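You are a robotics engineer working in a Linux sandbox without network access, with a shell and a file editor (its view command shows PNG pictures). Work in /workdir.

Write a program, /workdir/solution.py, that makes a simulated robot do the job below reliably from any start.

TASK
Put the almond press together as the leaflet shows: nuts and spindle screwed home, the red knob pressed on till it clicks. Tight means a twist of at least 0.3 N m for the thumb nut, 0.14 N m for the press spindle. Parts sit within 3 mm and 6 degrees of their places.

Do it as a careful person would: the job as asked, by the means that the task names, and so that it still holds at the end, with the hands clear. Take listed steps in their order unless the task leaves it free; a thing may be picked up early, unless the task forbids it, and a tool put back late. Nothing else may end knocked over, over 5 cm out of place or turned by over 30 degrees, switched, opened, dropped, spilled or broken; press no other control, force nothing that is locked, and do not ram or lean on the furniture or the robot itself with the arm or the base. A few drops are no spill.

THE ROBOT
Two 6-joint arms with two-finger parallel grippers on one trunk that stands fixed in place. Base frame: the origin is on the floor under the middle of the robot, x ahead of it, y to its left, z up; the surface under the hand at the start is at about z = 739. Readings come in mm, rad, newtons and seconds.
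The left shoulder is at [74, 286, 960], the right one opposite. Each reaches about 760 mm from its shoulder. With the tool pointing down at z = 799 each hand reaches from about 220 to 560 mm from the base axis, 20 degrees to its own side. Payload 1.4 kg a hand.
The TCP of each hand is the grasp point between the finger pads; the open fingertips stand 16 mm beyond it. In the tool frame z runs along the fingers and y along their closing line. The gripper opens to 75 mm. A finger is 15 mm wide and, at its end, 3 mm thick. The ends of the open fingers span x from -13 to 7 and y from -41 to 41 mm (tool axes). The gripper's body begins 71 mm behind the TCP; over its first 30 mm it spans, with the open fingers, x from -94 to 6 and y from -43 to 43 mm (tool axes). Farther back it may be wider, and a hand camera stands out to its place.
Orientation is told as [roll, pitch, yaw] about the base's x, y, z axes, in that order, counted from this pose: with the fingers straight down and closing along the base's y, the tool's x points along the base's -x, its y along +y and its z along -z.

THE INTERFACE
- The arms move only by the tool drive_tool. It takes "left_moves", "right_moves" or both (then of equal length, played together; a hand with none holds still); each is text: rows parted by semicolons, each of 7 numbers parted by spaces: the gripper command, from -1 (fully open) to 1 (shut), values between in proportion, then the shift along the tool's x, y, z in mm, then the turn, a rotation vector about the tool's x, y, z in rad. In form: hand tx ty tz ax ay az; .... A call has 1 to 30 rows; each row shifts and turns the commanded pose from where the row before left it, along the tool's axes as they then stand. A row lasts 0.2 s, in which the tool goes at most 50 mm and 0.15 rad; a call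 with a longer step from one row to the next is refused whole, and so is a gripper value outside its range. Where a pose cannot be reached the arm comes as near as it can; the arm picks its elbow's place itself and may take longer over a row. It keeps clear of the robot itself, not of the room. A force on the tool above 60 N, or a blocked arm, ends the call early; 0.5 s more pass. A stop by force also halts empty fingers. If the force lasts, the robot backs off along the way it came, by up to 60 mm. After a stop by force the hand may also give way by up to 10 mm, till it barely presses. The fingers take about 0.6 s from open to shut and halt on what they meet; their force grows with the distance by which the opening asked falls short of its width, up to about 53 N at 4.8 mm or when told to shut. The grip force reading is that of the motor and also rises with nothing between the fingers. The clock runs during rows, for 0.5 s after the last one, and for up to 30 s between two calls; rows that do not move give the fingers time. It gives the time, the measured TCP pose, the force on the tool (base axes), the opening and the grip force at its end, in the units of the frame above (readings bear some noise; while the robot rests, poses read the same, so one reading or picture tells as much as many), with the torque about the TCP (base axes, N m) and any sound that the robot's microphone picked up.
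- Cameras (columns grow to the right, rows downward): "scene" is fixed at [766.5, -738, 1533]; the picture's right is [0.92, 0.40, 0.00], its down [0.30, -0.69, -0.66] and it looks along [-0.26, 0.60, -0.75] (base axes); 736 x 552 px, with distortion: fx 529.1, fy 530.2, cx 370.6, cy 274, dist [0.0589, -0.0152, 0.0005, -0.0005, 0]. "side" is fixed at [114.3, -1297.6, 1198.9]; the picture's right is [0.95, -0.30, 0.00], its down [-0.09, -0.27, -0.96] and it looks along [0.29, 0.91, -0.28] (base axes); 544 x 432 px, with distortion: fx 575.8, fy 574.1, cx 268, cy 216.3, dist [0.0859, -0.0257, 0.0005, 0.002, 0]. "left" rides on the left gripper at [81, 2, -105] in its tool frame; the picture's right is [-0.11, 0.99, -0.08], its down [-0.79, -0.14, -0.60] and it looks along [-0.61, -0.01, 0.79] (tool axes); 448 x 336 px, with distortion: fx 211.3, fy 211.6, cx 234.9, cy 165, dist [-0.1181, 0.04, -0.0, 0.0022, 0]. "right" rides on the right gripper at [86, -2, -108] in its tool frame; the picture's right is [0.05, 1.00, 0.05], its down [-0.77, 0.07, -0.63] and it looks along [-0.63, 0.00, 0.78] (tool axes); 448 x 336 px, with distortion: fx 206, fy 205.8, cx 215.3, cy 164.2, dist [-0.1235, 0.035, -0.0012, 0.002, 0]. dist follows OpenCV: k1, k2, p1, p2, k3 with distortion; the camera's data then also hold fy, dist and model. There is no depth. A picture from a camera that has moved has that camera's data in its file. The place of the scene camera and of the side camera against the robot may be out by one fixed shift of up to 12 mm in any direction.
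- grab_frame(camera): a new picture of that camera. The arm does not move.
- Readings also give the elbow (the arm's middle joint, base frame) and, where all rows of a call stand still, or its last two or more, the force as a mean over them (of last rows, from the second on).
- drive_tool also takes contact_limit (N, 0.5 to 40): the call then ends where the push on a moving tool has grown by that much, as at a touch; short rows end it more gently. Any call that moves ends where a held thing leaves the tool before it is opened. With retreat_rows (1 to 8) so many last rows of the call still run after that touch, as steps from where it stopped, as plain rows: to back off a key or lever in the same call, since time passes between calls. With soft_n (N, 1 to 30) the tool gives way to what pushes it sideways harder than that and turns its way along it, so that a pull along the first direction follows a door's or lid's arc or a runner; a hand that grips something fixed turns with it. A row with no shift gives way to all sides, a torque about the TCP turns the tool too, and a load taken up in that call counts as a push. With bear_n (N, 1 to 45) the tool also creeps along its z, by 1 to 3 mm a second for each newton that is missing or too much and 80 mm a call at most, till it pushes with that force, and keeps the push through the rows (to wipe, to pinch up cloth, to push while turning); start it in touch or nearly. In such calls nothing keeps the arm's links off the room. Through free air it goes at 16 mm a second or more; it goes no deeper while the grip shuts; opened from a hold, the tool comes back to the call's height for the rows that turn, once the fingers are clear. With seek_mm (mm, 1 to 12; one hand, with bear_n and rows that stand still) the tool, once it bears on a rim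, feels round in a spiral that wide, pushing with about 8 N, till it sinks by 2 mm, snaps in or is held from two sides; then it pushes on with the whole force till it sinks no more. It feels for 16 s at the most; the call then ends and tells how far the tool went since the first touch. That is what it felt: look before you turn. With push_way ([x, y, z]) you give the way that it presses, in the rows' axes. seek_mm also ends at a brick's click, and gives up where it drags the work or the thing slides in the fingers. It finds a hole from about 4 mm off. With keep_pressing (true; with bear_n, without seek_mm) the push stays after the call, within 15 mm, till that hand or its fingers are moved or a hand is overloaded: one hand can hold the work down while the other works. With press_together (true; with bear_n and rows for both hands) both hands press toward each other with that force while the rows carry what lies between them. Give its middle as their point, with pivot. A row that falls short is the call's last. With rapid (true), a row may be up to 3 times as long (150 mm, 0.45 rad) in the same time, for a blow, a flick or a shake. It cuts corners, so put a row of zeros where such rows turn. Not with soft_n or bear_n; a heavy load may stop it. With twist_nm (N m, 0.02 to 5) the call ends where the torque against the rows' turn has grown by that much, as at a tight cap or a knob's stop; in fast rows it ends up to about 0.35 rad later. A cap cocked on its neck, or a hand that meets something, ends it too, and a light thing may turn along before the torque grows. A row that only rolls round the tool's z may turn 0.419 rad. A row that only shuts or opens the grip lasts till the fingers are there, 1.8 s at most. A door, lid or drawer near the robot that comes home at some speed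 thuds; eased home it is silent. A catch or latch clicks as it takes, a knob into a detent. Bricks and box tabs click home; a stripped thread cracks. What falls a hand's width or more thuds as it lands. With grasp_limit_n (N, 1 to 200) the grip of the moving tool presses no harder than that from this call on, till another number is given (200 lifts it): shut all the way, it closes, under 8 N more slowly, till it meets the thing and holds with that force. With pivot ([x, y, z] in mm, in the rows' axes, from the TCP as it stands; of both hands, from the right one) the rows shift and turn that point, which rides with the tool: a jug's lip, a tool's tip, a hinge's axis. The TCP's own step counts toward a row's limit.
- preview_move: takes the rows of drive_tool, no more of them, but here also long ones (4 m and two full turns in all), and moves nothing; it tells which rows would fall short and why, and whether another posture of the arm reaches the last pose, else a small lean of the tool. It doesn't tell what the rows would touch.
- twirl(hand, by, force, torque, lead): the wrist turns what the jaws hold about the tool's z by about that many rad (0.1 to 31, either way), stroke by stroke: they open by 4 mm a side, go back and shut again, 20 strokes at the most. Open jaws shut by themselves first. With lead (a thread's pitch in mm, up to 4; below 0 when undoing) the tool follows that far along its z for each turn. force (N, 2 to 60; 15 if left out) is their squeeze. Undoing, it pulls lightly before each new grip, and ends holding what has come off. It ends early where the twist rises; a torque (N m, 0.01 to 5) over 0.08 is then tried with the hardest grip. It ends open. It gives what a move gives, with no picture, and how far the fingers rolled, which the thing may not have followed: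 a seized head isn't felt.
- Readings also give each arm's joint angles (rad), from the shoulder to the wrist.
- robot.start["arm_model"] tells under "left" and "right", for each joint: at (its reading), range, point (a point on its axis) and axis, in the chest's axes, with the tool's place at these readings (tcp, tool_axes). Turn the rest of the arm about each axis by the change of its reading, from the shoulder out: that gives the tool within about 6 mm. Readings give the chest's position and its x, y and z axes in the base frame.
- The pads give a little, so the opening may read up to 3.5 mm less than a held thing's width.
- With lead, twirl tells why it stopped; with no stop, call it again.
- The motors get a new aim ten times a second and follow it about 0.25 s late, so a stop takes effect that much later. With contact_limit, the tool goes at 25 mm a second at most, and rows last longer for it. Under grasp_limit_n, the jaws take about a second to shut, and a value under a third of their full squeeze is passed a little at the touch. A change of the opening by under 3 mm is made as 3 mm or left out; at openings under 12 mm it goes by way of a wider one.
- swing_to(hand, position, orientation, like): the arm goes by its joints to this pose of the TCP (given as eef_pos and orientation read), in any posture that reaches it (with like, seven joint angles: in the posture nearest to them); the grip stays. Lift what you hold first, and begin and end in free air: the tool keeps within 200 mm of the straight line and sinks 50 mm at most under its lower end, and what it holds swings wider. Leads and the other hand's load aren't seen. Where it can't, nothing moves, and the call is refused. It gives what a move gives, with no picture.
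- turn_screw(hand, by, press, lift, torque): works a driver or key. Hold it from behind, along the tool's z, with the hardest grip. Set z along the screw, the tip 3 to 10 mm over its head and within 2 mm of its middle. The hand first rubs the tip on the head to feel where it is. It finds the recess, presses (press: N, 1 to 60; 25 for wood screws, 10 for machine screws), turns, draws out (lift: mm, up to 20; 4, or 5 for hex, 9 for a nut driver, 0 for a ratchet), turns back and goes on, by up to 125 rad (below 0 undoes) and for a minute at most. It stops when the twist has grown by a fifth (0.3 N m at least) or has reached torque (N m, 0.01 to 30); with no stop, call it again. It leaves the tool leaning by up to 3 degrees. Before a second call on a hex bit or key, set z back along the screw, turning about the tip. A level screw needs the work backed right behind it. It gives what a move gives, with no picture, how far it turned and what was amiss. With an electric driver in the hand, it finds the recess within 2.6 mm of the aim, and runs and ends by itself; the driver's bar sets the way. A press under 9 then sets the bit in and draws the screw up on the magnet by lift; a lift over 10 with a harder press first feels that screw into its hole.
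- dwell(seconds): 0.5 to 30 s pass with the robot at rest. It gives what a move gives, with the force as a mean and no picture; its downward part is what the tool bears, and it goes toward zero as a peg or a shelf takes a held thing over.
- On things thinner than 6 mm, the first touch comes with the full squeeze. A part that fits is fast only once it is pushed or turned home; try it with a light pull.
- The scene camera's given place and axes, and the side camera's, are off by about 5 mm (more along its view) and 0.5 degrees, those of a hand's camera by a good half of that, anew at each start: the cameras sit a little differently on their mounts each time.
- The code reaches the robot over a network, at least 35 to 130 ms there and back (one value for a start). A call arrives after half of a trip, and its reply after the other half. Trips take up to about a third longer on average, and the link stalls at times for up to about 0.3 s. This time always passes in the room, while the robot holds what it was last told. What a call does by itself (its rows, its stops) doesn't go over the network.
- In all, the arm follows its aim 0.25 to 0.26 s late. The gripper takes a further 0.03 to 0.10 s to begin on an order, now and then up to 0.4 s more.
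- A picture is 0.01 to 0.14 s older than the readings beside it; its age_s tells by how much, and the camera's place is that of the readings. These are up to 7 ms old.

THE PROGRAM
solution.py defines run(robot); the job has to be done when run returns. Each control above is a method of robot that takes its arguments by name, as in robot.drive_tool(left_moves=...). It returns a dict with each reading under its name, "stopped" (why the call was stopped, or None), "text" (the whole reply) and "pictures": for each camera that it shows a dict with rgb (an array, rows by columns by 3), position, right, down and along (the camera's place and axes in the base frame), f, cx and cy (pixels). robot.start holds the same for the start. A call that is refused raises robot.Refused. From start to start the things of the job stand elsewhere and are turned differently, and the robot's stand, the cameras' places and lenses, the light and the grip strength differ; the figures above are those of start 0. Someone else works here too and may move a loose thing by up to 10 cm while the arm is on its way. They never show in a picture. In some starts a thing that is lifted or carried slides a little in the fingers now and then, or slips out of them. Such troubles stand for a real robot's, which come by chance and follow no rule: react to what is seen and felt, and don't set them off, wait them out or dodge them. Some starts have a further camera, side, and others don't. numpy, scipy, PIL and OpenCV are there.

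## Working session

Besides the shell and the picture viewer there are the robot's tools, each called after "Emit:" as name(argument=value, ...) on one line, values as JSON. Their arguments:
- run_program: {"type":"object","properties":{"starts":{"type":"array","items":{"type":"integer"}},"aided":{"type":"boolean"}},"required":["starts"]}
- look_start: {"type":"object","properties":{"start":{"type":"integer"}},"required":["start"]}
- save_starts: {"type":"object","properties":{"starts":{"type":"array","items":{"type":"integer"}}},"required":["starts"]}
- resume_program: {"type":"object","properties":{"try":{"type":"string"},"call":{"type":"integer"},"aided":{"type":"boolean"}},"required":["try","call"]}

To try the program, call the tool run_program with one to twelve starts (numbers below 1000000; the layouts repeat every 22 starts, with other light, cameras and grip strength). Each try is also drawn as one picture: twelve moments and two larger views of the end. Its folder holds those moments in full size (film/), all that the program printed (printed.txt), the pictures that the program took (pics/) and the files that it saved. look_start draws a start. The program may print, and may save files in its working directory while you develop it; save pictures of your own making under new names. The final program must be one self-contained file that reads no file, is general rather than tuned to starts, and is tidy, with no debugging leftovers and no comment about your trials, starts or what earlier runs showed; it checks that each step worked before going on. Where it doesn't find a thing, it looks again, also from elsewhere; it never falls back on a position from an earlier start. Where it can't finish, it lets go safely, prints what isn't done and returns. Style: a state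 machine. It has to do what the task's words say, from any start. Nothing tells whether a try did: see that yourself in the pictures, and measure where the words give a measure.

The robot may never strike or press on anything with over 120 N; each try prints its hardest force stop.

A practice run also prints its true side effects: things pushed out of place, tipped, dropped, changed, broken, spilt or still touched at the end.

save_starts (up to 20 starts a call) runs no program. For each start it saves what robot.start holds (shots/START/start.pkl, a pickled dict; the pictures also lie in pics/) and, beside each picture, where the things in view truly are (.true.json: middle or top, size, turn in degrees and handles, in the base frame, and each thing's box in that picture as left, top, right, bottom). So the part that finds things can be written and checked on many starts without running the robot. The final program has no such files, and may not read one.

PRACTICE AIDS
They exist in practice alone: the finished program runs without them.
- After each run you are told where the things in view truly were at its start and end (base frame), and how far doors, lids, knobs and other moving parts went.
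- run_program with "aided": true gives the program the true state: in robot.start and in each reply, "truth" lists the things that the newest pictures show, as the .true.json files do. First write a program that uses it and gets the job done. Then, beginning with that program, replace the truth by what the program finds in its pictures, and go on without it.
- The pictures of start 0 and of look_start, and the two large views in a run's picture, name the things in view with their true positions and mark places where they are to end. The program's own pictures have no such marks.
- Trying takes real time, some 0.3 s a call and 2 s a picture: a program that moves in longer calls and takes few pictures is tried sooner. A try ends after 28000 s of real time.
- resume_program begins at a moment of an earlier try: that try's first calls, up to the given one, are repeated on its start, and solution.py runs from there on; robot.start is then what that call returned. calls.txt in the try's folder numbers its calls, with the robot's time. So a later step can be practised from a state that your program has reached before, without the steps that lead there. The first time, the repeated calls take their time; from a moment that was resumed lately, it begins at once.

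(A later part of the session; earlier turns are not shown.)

View /workdir/v/sc0.png

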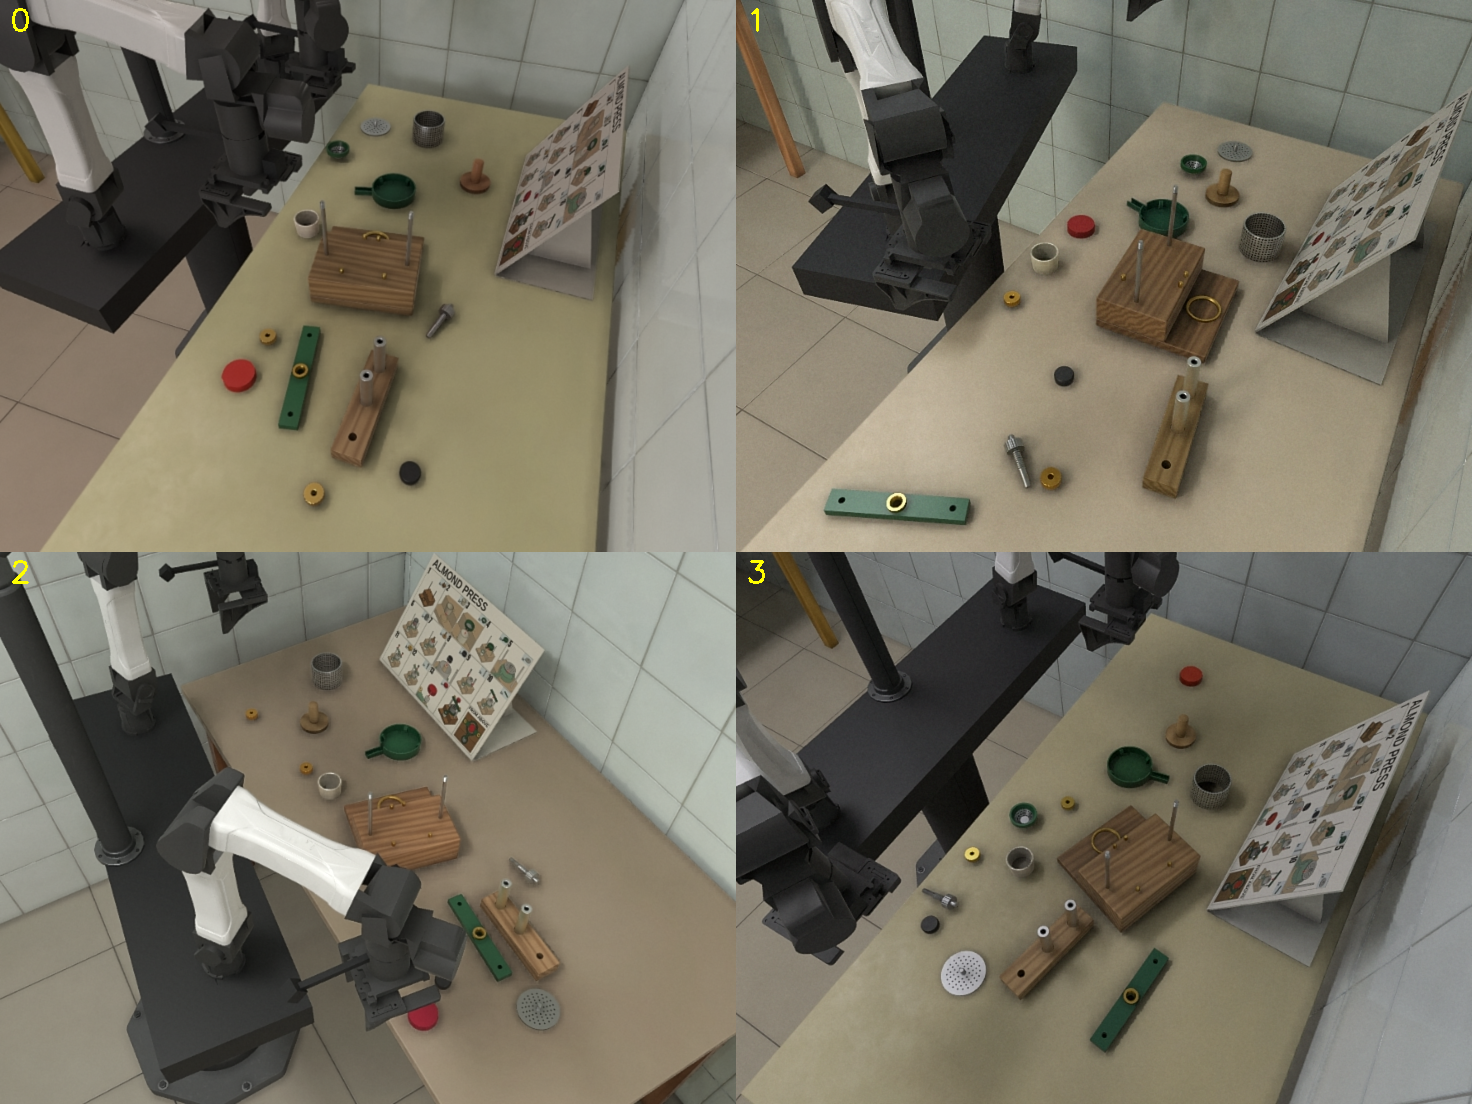

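View /workdir/v/sc1.png

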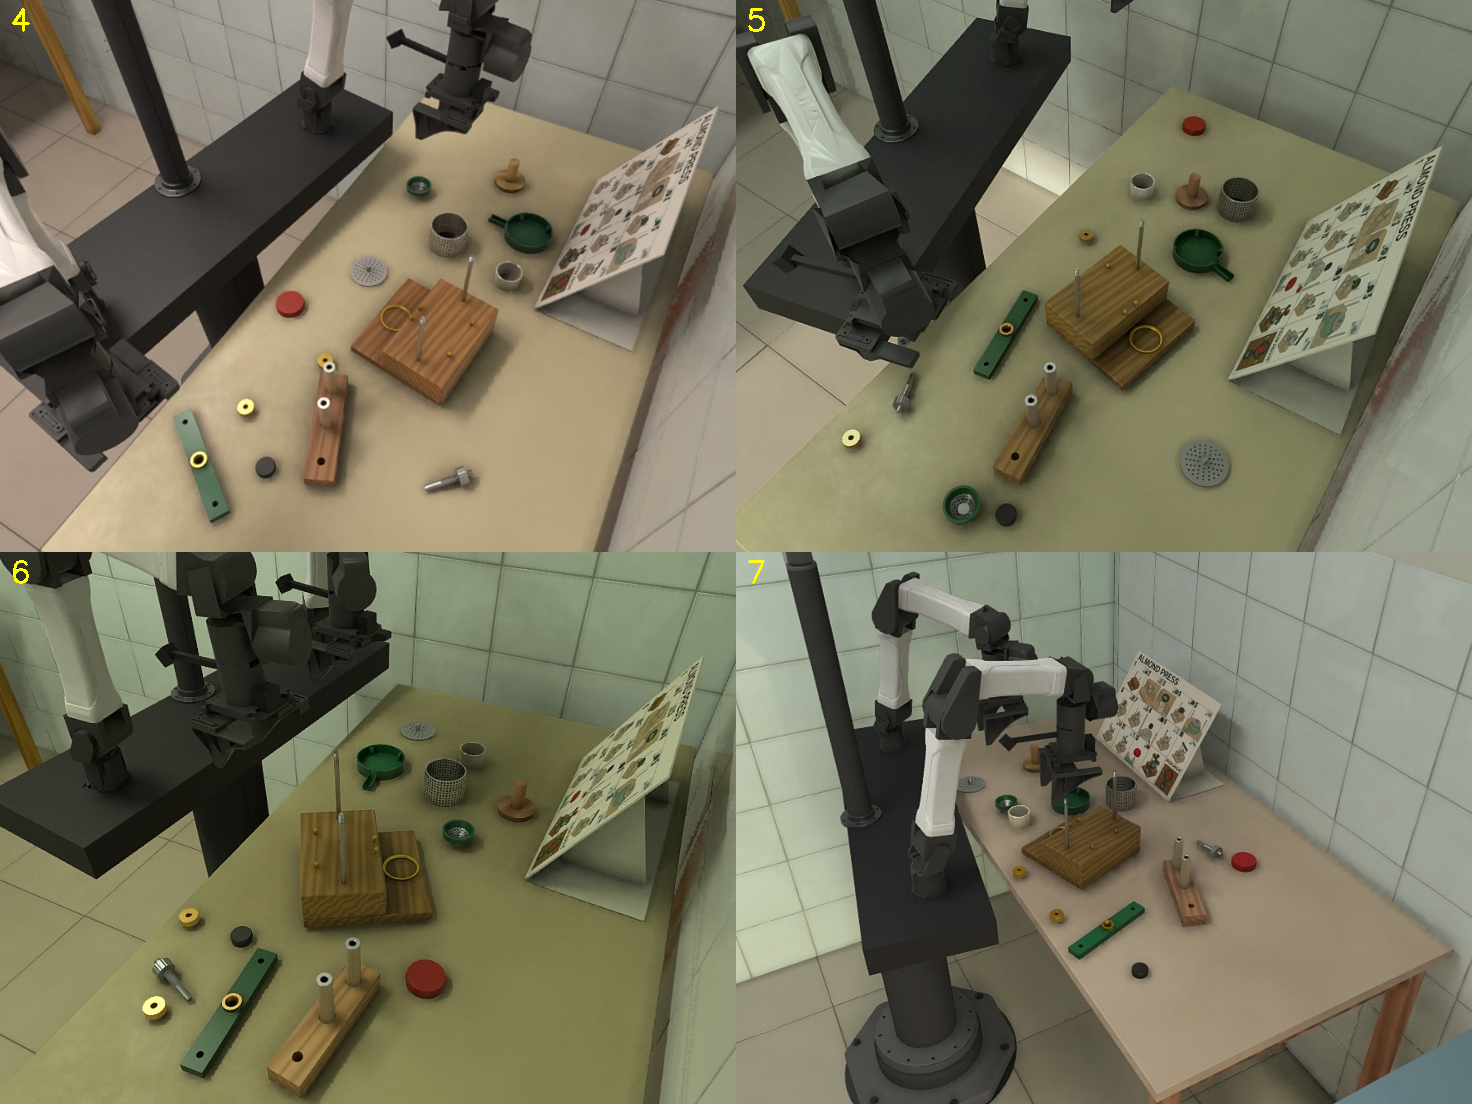

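View /workdir/v/sc2.png

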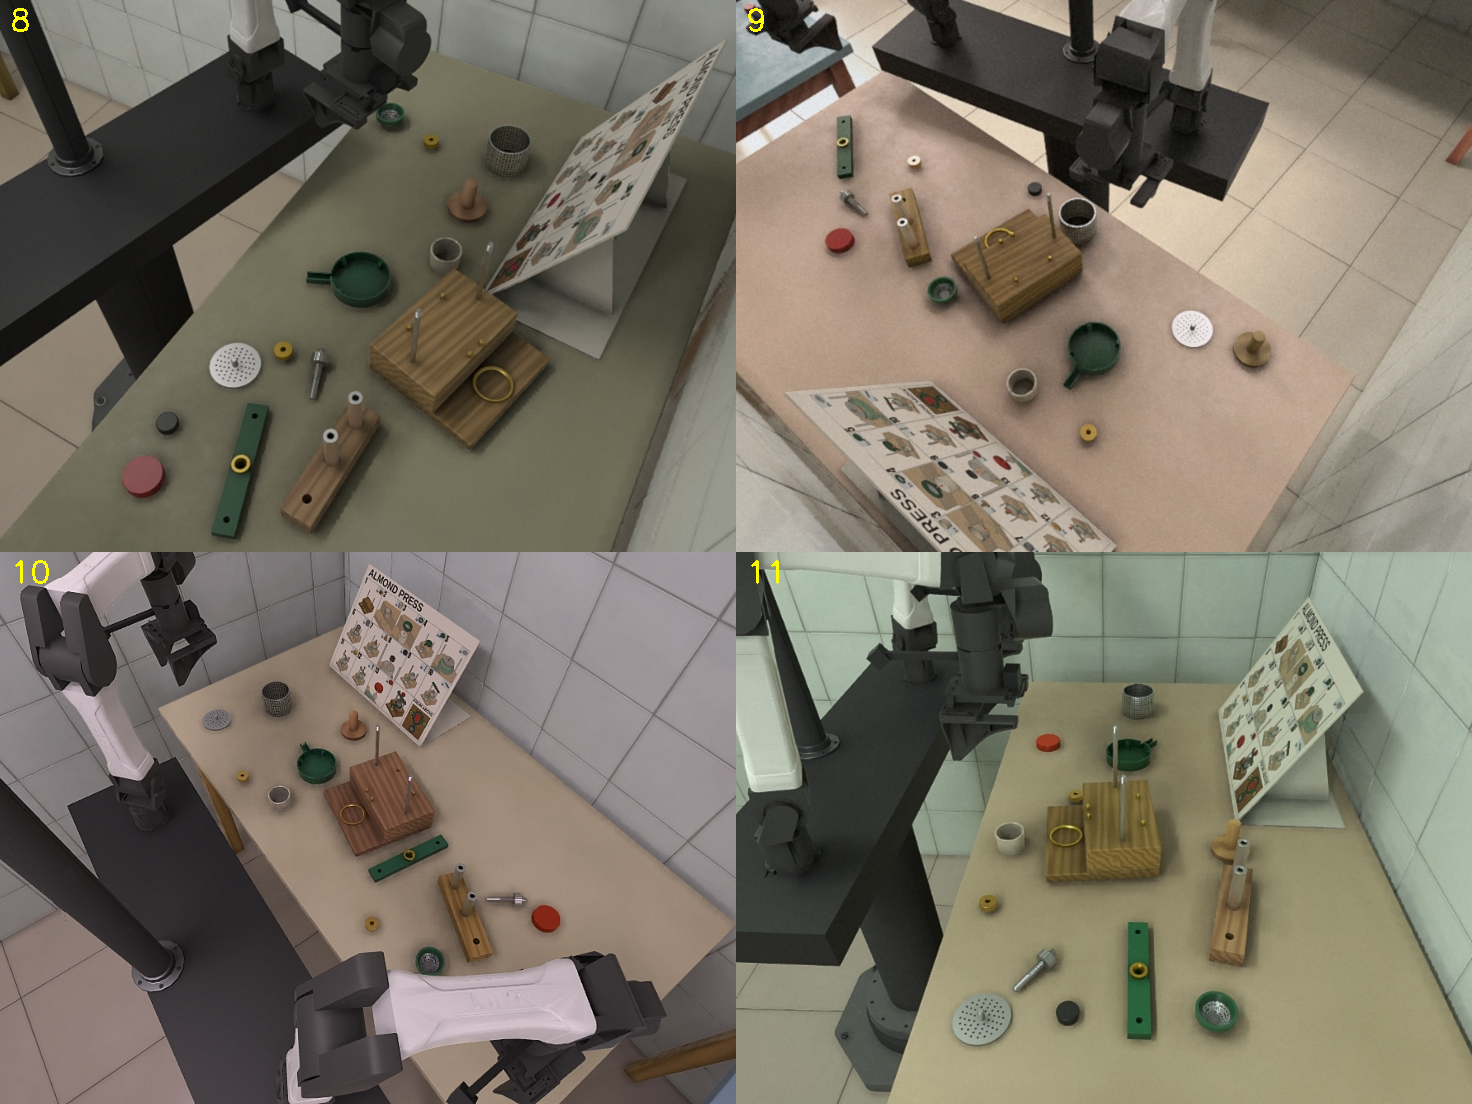

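View /workdir/v/sc3.png

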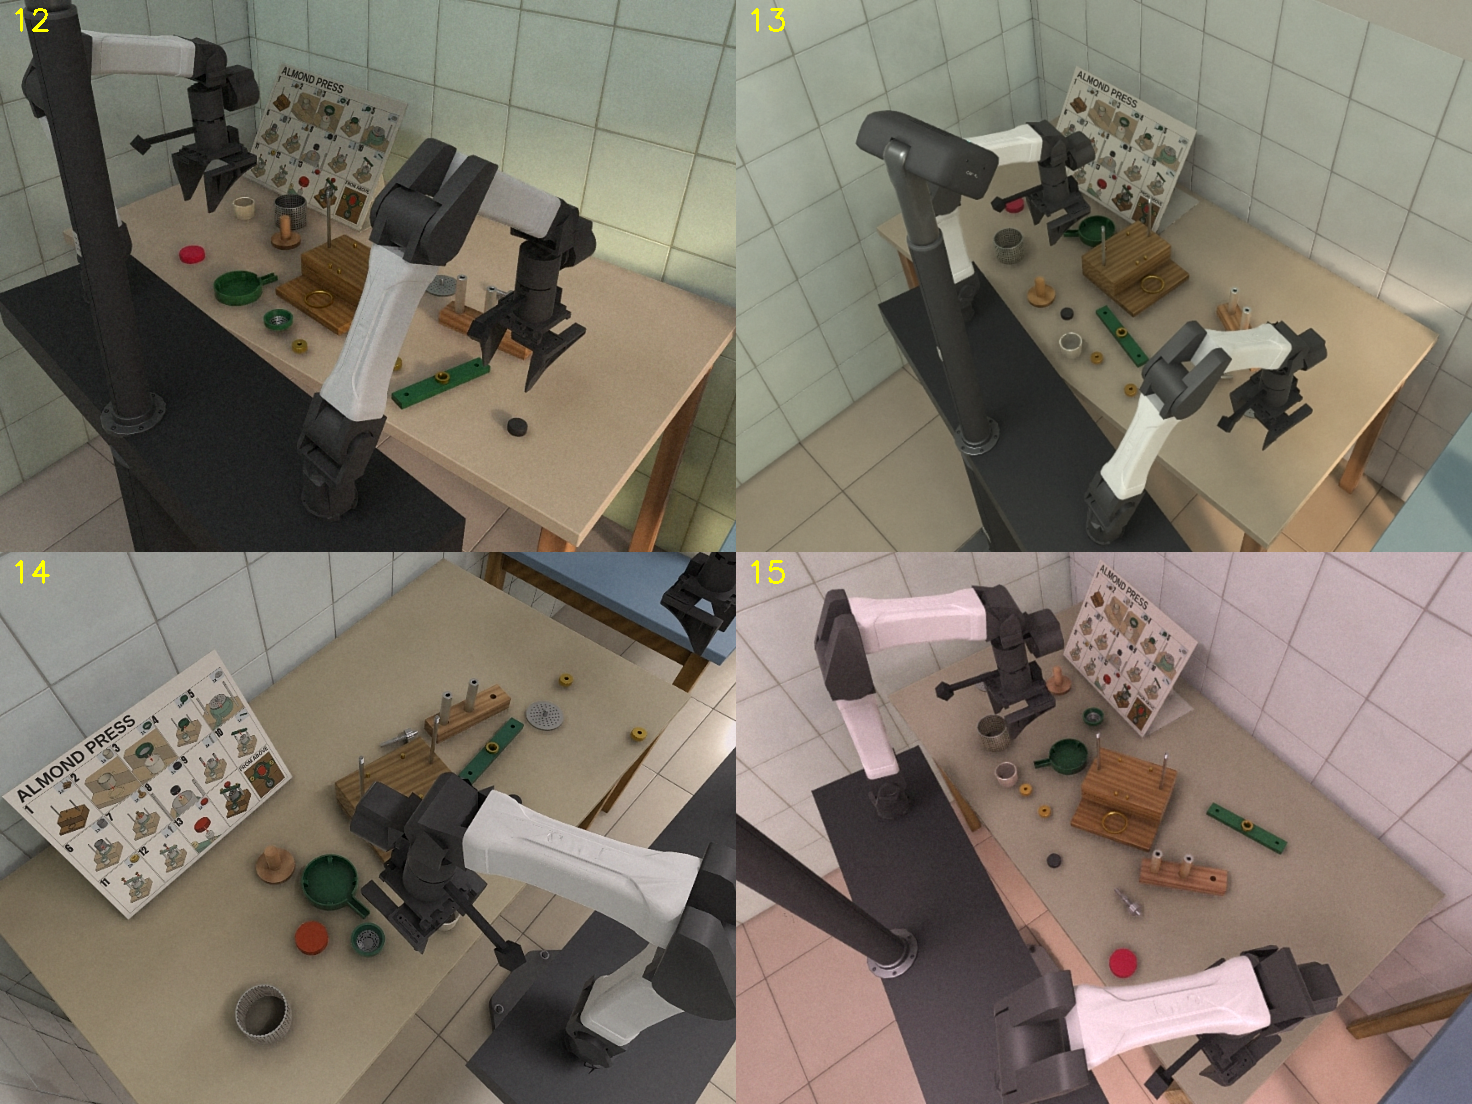

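View /workdir/v/sc4.png

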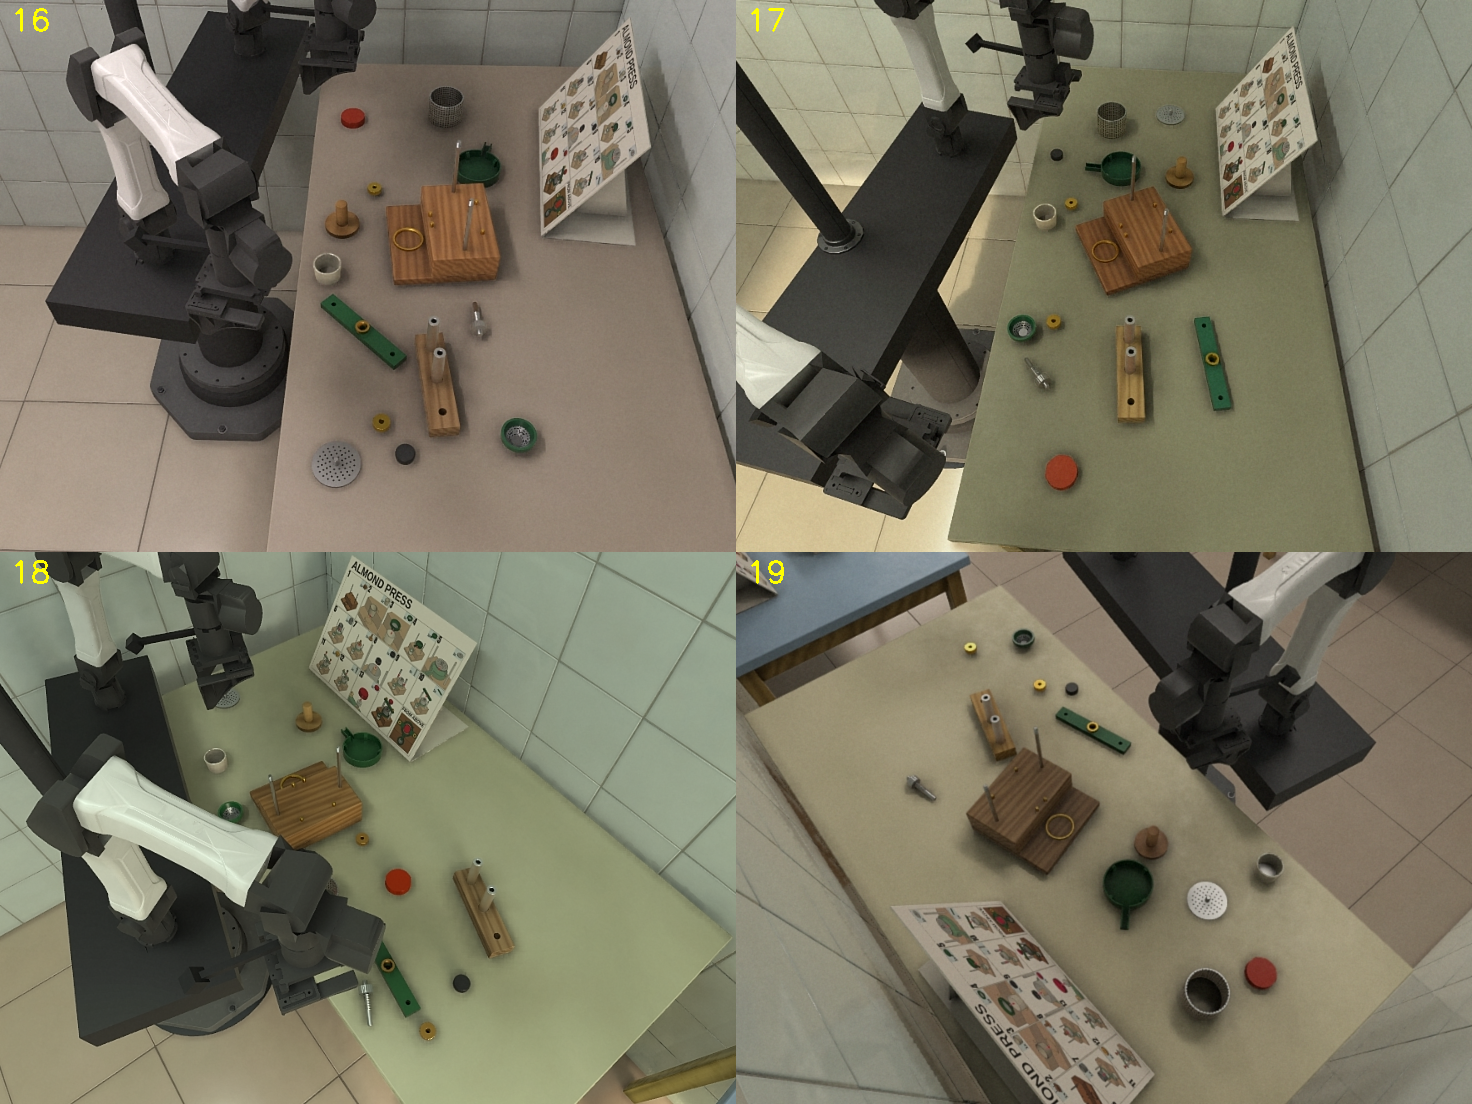

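```bash
cd /workdir; mkdir -p dev; cat > dev/geo.py <<'E'
import numpy as np, cv2, pickle, json, glob
from scipy.spatial.transform import Rotation as Rot
R0=np.diag([-1.,1,-1])
def rv(v): return Rot.from_rotvec(v).as_matrix()
def K(p): return np.array([[p['f'],0,p['cx']],[0,p.get('fy',p['f']),p['cy']],[0,0,1.]])
def camR(p): return np.array([p['right'],p['down'],p['along']],float).T
def ray(p,uv):
    n=cv2.undistortPoints(np.array(uv,float).reshape(-1,1,2),K(p),np.array(p['dist'],float)).reshape(-1,2)
    return np.c_[n,np.ones(len(n))]@camR(p).T
def onz(p,uv,z):
    d=ray(p,uv); o=np.array(p['position']); return o+d*((z-o[2])/d[:,2:])
def proj(p,X):
    X=(np.array(X,float).reshape(-1,3)-p['position'])@camR(p)
    return cv2.projectPoints(X,np.zeros(3),np.zeros(3),K(p),np.array(p['dist'],float))[0].reshape(-1,2)
def start(i): return pickle.load(open(f'/workdir/shots/{i}/start.pkl','rb'))
def truth(i):
    d={}
    for f in sorted(glob.glob(f'/workdir/shots/{i}/pics/*.true.json')):
        for t in json.load(open(f))['things']: d[(t['name'],tuple(t['centre']))]=t
    return list(d.values())
E
cat > /tmp/m.py <<'E'
import sys; sys.path.insert(0,'dev')
from geo import *
np.set_printoptions(precision=1,suppress=True,linewidth=200)
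print(onz(start(18)['pictures']['scene'],[(309,124),(410,209)],733))
print(onz(start(7)['pictures']['scene'],[(1096-736,738-552),(1170-736,801-552)],739))
print(onz(start(2)['pictures']['scene'],[(379,660-552),(471,759-552)],743))
for i in range(20):
    s=start(i)
    out=[]
    for t in truth(i):
        c=np.array(t['centre'][:2]); dl=np.hypot(*(c-[60,300])); dr=np.hypot(*(c-[60,-300]))
        if min(dl,dr)>500 or min(dl,dr)<190 or t['name']=='press base': out.append(f"{t['name'].split()[1]}:{'L' if dl<dr else 'R'}{min(dl,dr):.0f}")
    print(i,list(s['pictures']),s['left_eef_pos'],s['right_eef_pos'],' '.join(out))
E
python3 /tmp/m.py
```

```text
[[528.1 345.5 733. ]
 [653.1 -33.5 733. ]]
[[647.2 392.  739. ]
 [721.1   4.5 739. ]]
[[675.  404.9 743. ]
 [720.8  13.6 743. ]]
0 ['scene', 'right', 'left', 'side'] [271.1, 53.1, 984.1] [314.0, -242.7, 982.1] base:R464 ram:L532 cap:R644 tube:R525 tube:R534 spindle:R600 nut:R560 holder:R534
1 ['scene', 'right', 'left', 'side'] [302.7, 383.4, 987.9] [197.9, -527.9, 986.6] base:R459 plate:L525 basket:R642 ram:L560 tube:R540 tube:R556 nut:R189 holder:R556
2 ['scene', 'right', 'left', 'side'] [291.2, 410.9, 983.7] [214.2, -502.5, 983.1] base:R457 pan:L539 plate:R532 tube:R510 tube:R524 spindle:R598 holder:R524
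3 ['scene', 'right', 'left', 'side'] [326.8, 222.2, 990.8] [280.5, -428.1, 988.0] base:R542 basket:L576 yoke:R616
4 ['scene', 'right', 'left', 'side'] [339.0, 296.9, 1001.7] [296.2, -398.4, 980.1] base:L514 cup:L507 spindle:R642
5 ['scene', 'right', 'left', 'side'] [276.6, 438.7, 975.9] [245.9, -485.8, 975.9] base:R450 pan:R617 plate:R653 basket:L597 ram:L509
6 ['scene', 'right', 'left', 'side'] [273.2, 33.4, 985.0] [310.4, -245.5, 982.3] base:R437 strainer:L586 ram:L583 tube:R530 tube:R544 knob:R600 holder:R544
7 ['scene', 'right', 'left', 'side'] [261.1, 67.6, 987.4] [332.4, -214.3, 984.3] base:R394 plate:L185 basket:L594 tube:R536 tube:R529 spindle:R652 knob:R703 holder:R529
8 ['scene', 'right', 'left', 'side'] [291.5, 270.5, 999.5] [294.7, -406.5, 974.3] base:L571 tube:L598 tube:R585
9 ['scene', 'right', 'left', 'side'] [347.1, 311.8, 978.8] [296.5, -394.9, 978.2] base:L436 cup:L612 strainer:L584 pan:L510 tube:R515 knob:R518 nut:L638
10 ['scene', 'right', 'left', 'side'] [231.8, 484.6, 1032.6] [278.8, -430.9, 988.2] base:L476 ram:L544 yoke:R505 spindle:R539 knob:R572
11 ['scene', 'right', 'left', 'side'] [265.8, 72.7, 990.7] [291.1, -161.8, 990.0] base:R463 strainer:R619 ram:R676 yoke:R508 tube:R655 tube:R638
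12 ['scene', 'right', 'left', 'side'] [260.2, 295.8, 983.6] [398.1, -306.4, 882.6] base:L442 cup:L547 plate:L648 basket:L562 tube:R577 tube:R565 spindle:R697 holder:R565
13 ['scene', 'right', 'left', 'side'] [298.5, 312.0, 983.8] [397.2, -305.9, 882.9] base:L458 tube:L635 tube:R608 holder:R608
14 ['scene', 'right', 'left', 'side'] [292.1, 361.0, 987.8] [308.0, -369.8, 987.5] base:L496 ram:L579 yoke:R503 tube:R614 tube:R577 spindle:L662
15 ['scene', 'right', 'left', 'side'] [331.9, 276.5, 988.5] [293.2, -405.9, 984.3] base:L498 strainer:L538 plate:L501 ram:L567 yoke:R695
16 ['scene', 'right', 'left', 'side'] [263.1, 63.5, 988.9] [248.8, -479.4, 984.2] base:R512 strainer:R669 pan:L557 cap:R533 tube:R517 spindle:R561 holder:R517
17 ['scene', 'right', 'left', 'side'] [287.7, 269.8, 1031.8] [300.5, -392.7, 981.7] base:L466 plate:L595 ram:L545 yoke:R731 tube:R575 tube:R565
18 ['scene', 'right', 'left', 'side'] [260.7, 72.2, 1007.6] [225.6, -503.5, 973.2] base:R403 pan:L567 cap:R531 tube:R583 tube:R589
19 ['scene', 'right', 'left', 'side'] [258.0, 348.8, 986.0] [314.7, -348.4, 984.3] base:L504 basket:L537 tube:L565 tube:R537 spindle:L729 holder:R537
```

```bash
cd /workdir; cat > solution.py <<'E'
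import numpy as np, cv2, time, os, pickle
from scipy.spatial.transform import Rotation as Rot
R0=np.diag([-1.,1,-1])
def ori2R(o): return Rot.from_euler('xyz',o).as_matrix()@R0
def R2ori(R): return Rot.from_matrix(R@R0.T).as_euler('xyz')
def run(robot):
    print(os.getcwd(), [a for a in dir(robot) if not a.startswith('_')])
    s=robot.start
    def show(tag,r):
        print(tag,'|',r['t'],r['left_eef_pos'],r['left_orientation'],r['left_ft_force'],r['left_joint angles'],r['stopped'],list(r['pictures']),round(time.time()-t0,1))
    t0=time.time()
    r=robot.drive_tool(left_moves='-1 0 40 0 0 0 0; -1 0 40 0 0 0 0'); show('a',r); print(r['text']); print(r.keys())
    for i in range(3):
        r=robot.drive_tool(left_moves='-1 0 0 0 0 0 0'); show('zero',r)
    for i in range(8):
        r=robot.drive_tool(left_moves='-1 1 0 0 0 0 0'); show('x1',r)
    print(robot.preview_move(left_moves='-1 -500 0 0 0 0 0')['text'])
    n=np.array([0.95,0.31,0]); u=np.array([0.31,-0.95,0]); up=n*np.sin(.49)+np.array([0,0,np.cos(.49)]); nn=-n*np.cos(.49)+np.array([0,0,np.sin(.49)])
    c=np.array([590,156,733.])
    for h,xs in ((230,(-140,-50,50,140)),(150,(140,50,-50,-140)),(75,(-140,-50,50))):
        for x in xs:
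            p=c+u*x+up*h+nn*65
            try:
                r=robot.swing_to(hand='left',position=[float(v) for v in p],orientation=[0,-0.35,0.315]); show(str(p.round()),r)
            except robot.Refused as e: print('refused',e); continue
            r=robot.grab_frame(camera='left'); print(r['text'],round(time.time()-t0,1))
    robot.grab_frame(camera='scene')
E
```

```text
(no output)
```

Emit:
run_program(starts=[18], aided=true)

```text
start 18: the program ran to its end; ended at 15 s after 29 calls; force stops 0; side effects: none; picture: runs/002_start18/film.png
truly, at the start (base frame, mm): press base middle [392.0, -71.0, 831.0], turned -172.0 degrees; catch cup middle [240.0, 127.0, 751.0], turned 77.0 degrees; cup strainer middle [234.0, -32.0, 745.0], turned 32.0 degrees; drip pan middle [572.0, 56.0, 744.0], turned -169.0 degrees; sieve plate middle [314.0, 350.0, 743.0], turned -144.0 degrees; pulp basket middle [345.0, -304.0, 761.0], turned 71.0 degrees; press ram middle [489.0, 181.0, 765.0], turned 21.0 degrees; thrust cap middle [527.0, -553.0, 740.0], turned 36.0 degrees; press yoke middle [414.0, -475.0, 743.0], turned 95.0 degrees; spacer tube middle [637.0, -384.0, 787.0], turned -27.0 degrees; spacer tube middle [631.0, -444.0, 787.0], turned 8.0 degrees; press spindle middle [354.0, -520.0, 744.0], turned -159.0 degrees; press knob middle [506.0, -321.0, 741.0], turned 103.0 degrees; thumb nut middle [477.0, -201.0, 741.0], turned 69.0 degrees; thumb nut middle [431.0, -604.0, 741.0], turned -147.0 degrees
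truly, at the end (base frame, mm): press base middle [392.0, -71.0, 831.0], turned -172.0 degrees; catch cup middle [240.0, 127.0, 751.0], turned 77.0 degrees; cup strainer middle [234.0, -32.0, 745.0], turned 32.0 degrees; drip pan middle [572.0, 56.0, 744.0], turned -169.0 degrees; sieve plate middle [314.0, 350.0, 743.0], turned -144.0 degrees; pulp basket middle [345.0, -304.0, 761.0], turned 71.0 degrees; press ram middle [489.0, 181.0, 765.0], turned 21.0 degrees; thrust cap middle [527.0, -553.0, 740.0], turned 36.0 degrees; press yoke middle [414.0, -475.0, 743.0], turned 95.0 degrees; spacer tube middle [637.0, -384.0, 787.0], turned -27.0 degrees; spacer tube middle [631.0, -444.0, 787.0], turned 8.0 degrees; press spindle middle [354.0, -520.0, 744.0], turned -159.0 degrees; press knob middle [506.0, -321.0, 741.0], turned 103.0 degrees; thumb nut middle [477.0, -201.0, 741.0], turned 69.0 degrees; thumb nut middle [431.0, -604.0, 741.0], turned -147.0 degrees; almond press leaflet middle [709.0, 198.0, 869.0], turned -75.0 degrees
] [0.529, 0.07, 0.0, 1.648, 1.433, 1.557, 0.524] None [] 0.8
zero | 2.6 [263.3, 152.9, 1007.2] [-0.009, 0.014, -0.003] [5.5, -4.2, 4.2] [0.529, 0.07, 0.0, 1.648, 1.433, 1.557, 0.524] None [] 1.2
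zero | 3.3 [263.3, 152.9, 1007.2] [-0.009, 0.014, -0.003] [4.6, -3.7, 4.1] [0.529, 0.07, 0.0, 1.648, 1.433, 1.557, 0.524] None [] 1.6
x1 | 4.1 [261.8, 153.4, 1005.4] [-0.005, 0.021, -0.005] [5.3, -2.4, 3.4] [0.531, 0.07, 0.0, 1.656, 1.431, 1.557, 0.524] None [] 1.9
x1 | 4.8 [261.7, 153.3, 1005.1] [-0.006, 0.021, -0.007] [5.7, -3.6, 4.3] [0.531, 0.07, 0.0, 1.658, 1.429, 1.557, 0.525] None [] 2.2
x1 | 5.6 [260.4, 153.7, 1005.1] [-0.006, 0.021, -0.007] [6.3, -2.9, 3.5] [0.532, 0.066, 0.0, 1.663, 1.428, 1.557, 0.525] None [] 2.5
x1 | 6.3 [259.5, 154.0, 1004.6] [-0.006, 0.021, -0.007] [6.0, -3.3, 4.3] [0.532, 0.061, 0.0, 1.669, 1.428, 1.557, 0.525] None [] 3.2
x1 | 7.1 [258.7, 154.5, 1004.6] [-0.006, 0.019, -0.007] [5.4, -2.4, 3.7] [0.532, 0.058, 0.0, 1.672, 1.426, 1.557, 0.525] None [] 3.5
x1 | 7.8 [258.0, 154.4, 1004.7] [-0.005, 0.019, -0.01] [6.8, -1.7, 3.1] [0.534, 0.054, 0.0, 1.676, 1.426, 1.557, 0.525] None [] 3.8
x1 | 8.6 [256.8, 154.4, 1004.9] [-0.005, 0.019, -0.012] [6.0, -2.1, 4.2] [0.538, 0.051, 0.0, 1.679, 1.426, 1.557, 0.525] None [] 4.1
x1 | 9.3 [256.0, 154.3, 1004.7] [-0.005, 0.019, -0.012] [5.9, -2.2, 3.7] [0.539, 0.049, 0.0, 1.681, 1.426, 1.557, 0.525] None [] 4.5
left hand would fall short: row 1 (row 1: joint 4 at its end (1 is at the shoulder); short by 371.0 mm and 0.0 rad; no clear posture reaches the last pose from here)
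refused it found no way there; nothing moved
refused it found no way there; nothing moved
refused it found no way there; nothing moved
refused it found no way there; nothing moved
refused it found no way there; nothing moved
refused it found no way there; nothing moved
[587. 208. 896.] | 11.1 [579.3, 208.8, 898.0] [-0.005, -0.323, 0.33] [-12.9, 2.4, -2.3] [0.183, 1.051, 0.0, 0.564, 1.241, 1.723, 0.489] None [] 5.8
taken 6.3
[559. 293. 896.] | 12.2 [551.7, 300.6, 885.5] [0.033, -0.304, 0.347] [12.3, 0.8, 1.7] [0.014, 0.829, 0.0, 1.023, 1.016, 1.707, 0.349] None [] 6.8
taken 7.1
[526. 282. 830.] | 13.3 [508.6, 286.8, 809.8] [0.045, -0.26, 0.305] [10.6, -0.7, -2.0] [0.045, 0.761, 0.0, 1.449, 0.703, 1.702, 0.342] None [] 7.6
taken 8.0
[554. 197. 830.] | 14.5 [560.4, 185.8, 841.7] [-0.044, -0.387, 0.286] [-11.8, 2.2, -0.4] [0.234, 0.846, 0.0, 1.18, 0.754, 1.721, 0.483] None [] 8.5
taken 8.7
refused it found no way there; nothing moved
```

```bash
cd /workdir; ls -R runs | head -60; head -c 3500 runs/002_start18/printed.txt; cat runs/002_start18/calls.txt | head -8; python3 -c "
import cv2,glob,numpy as np
f=sorted(glob.glob('runs/002_start18/pics/*left.png'))[-4:]
a=[cv2.resize(cv2.imread(x)[::-1,::-1],None,fx=2,fy=2,interpolation=cv2.INTER_CUBIC) for x in f]
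cv2.imwrite('v/a.png',np.vstack([np.hstack(a[:2]),np.hstack(a[2:])]))"
```

```text
runs:
002_start18

runs/002_start18:
calls.txt
film
film.png
pics
printed.txt
solution.py

runs/002_start18/film:
00_0s.png
01_0s.png
02_6s.png
03_6s.png
04_6s.png
05_11s.png
06_11s.png
07_15s.png
08_15s.png
09_15s.png
10_15s.png
11_15s.png

runs/002_start18/pics:
000_left.json
000_left.png
000_right.json
000_right.png
000_scene.json
000_scene.png
000_side.json
000_side.png
023_left.json
023_left.png
025_left.json
025_left.png
027_left.json
027_left.png
029_left.json
029_left.png
031_scene.json
031_scene.png
/workdir/runs/002_start18 ['Refused', 'start']
a | 1.0 [263.2, 151.3, 1007.8] [-0.009, 0.012, 0.016] [4.1, -3.1, 4.1] [0.531, 0.07, 0.0, 1.644, 1.433, 1.557, 0.548] None [] 0.5
t: 1.0
left_eef_pos: [263.2, 151.3, 1007.8]
left_orientation: [-0.009, 0.012, 0.016]
left_ft_force: [4.1, -3.1, 4.1]
left_wrist_torque: [0.01, 0.09, 0.12]
left_opening: 75.1
left_finger_force: 0.1
left_joint angles: [0.531, 0.07, 0.0, 1.644, 1.433, 1.557, 0.548]
left_elbow: [92.9, 280.0, 1223.1]
right_eef_pos: [225.7, -503.5, 973.1]
right_orientation: [0.012, 0.002, -0.014]
right_ft_force: [0.6, 1.1, 0.4]
right_wrist_torque: [-0.01, 0.02, 0.0]
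right_opening: 75.1
right_finger_force: 0.1
right_joint angles: [-0.777, 0.087, 0.0, 1.763, 1.302, 1.562, -0.763]
right_elbow: [91.1, -330.0, 1223.0]
left joints allow a turn about the tool's z of: [2.793, -1.571]
chest position: [0.1, 0.1, 960.1]
chest axes: [[1.0, 0.0, 0.0], [0.0, 1.0, 0.0], [0.0, 0.0, 1.0]]
dict_keys(['stopped', 'text', 't', 'left_eef_pos', 'left_orientation', 'left_ft_force', 'left_wrist_torque', 'left_opening', 'left_finger_force', 'left_joint angles', 'left_elbow', 'right_eef_pos', 'right_orientation', 'right_ft_force', 'right_wrist_torque', 'right_opening', 'right_finger_force', 'right_joint angles', 'right_elbow', "left joints allow a turn about the tool's z of", 'chest position', 'chest axes', 'truth', 'pictures'])
zero | 1.7 [263.3, 152.9, 1007.2] [-0.009, 0.014, -0.003] [4.2, -3.5, 3.6] [0.529, 0.07, 0.0, 1.648, 1.433, 1.557, 0.524] None [] 0.8
zero | 2.6 [263.3, 152.9, 1007.2] [-0.009, 0.014, -0.003] [5.5, -4.2, 4.2] [0.529, 0.07, 0.0, 1.648, 1.433, 1.557, 0.524] None [] 1.2
zero | 3.3 [263.3, 152.9, 1007.2] [-0.009, 0.014, -0.003] [4.6, -3.7, 4.1] [0.529, 0.07, 0.0, 1.648, 1.433, 1.557, 0.524] None [] 1.6
x1 | 4.1 [261.8, 153.4, 1005.4] [-0.005, 0.021, -0.005] [5.3, -2.4, 3.4] [0.531, 0.07, 0.0, 1.656, 1.431, 1.557, 0.524] None [] 1.9
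x1 | 4.8 [261.7, 153.3, 1005.1] [-0.006, 0.021, -0.007] [5.7, -3.6, 4.3] [0.531, 0.07, 0.0, 1.658, 1.429, 1.557, 0.525] None [] 2.2
x1 | 5.6 [260.4, 153.7, 1005.1] [-0.006, 0.021, -0.007] [6.3, -2.9, 3.5] [0.532, 0.066, 0.0, 1.663, 1.428, 1.557, 0.525] None [] 2.5
x1 | 6.3 [259.5, 154.0, 1004.6] [-0.006, 0.021, -0.007] [6.0, -3.3, 4.3] [0.532, 0.061, 0.0, 1.669, 1.428, 1.557, 0.525] None [] 3.2
x1 | 7.1 [258.7, 154.5, 1004.6] [-0.006, 0.019, -0.007] [5.4, -2.4, 3.7] [0.532, 0.058, 0.0, 1.672, 1.426, 1.557, 0.525] None [] 3.5
x1 | 7.8 [258.0, 154.4, 1004.7] [-0.005, 0.019, -0.01] [6.8, -1.7, 3.1] [0.534, 0.054, 0.0, 1.676, 1.426, 1.557, 0.525] None [] 3.8
x1 | 8.6 [256.8, 154.4, 1004.9] [-0.005, 0.019, -0.012] [6.0, -2.1, 4.2] [0.538, 0.051, 0.0, 1.679, 1.426, 1.557, 0.525] None [] 4.1
x1 | 9.3 [256.0, 154.3, 1004.7] [-0.005, 0.019, -0.012] [5.9, -2.2, 3.7] [0.539, 0.049, 0.0, 1.681, 1.426, 1.557, 0.525] None [] 4.5
left hand would fall short: row 1 (row 1: joint 4 at its end (1 is at the shoulder); short by 371.0 mm and 0.0 rad; no clear posture reaches the last pose from here)
refused it found no way there; nothing moved
refused it found no way there; nothing moved
refused it found no way there; nothing moved
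refused it found no way there; nothing moved
refused it found no way there; nothing moved
refused it found no way there; nothing moved
[587. 208. 896.] | 11.1 [579.3, 208.8, 898.0] [-0.005, -0.323, 0.33] [-12.9, 2.4, -2.3] [0.183, 1.051, 0.0, 0.564, 1.241, 1.723, 0.489] None [] 5.8
taken 6.3
[559. 293. 896.] | 12.2 [551.7, 300.6, 885.5] [0.033, -0.304, 0.3471 1.0 s drive_tool
2 1.7 s drive_tool
3 2.6 s drive_tool
4 3.3 s drive_tool
5 4.1 s drive_tool
6 4.8 s drive_tool
7 5.6 s drive_tool
8 6.3 s drive_tool
```

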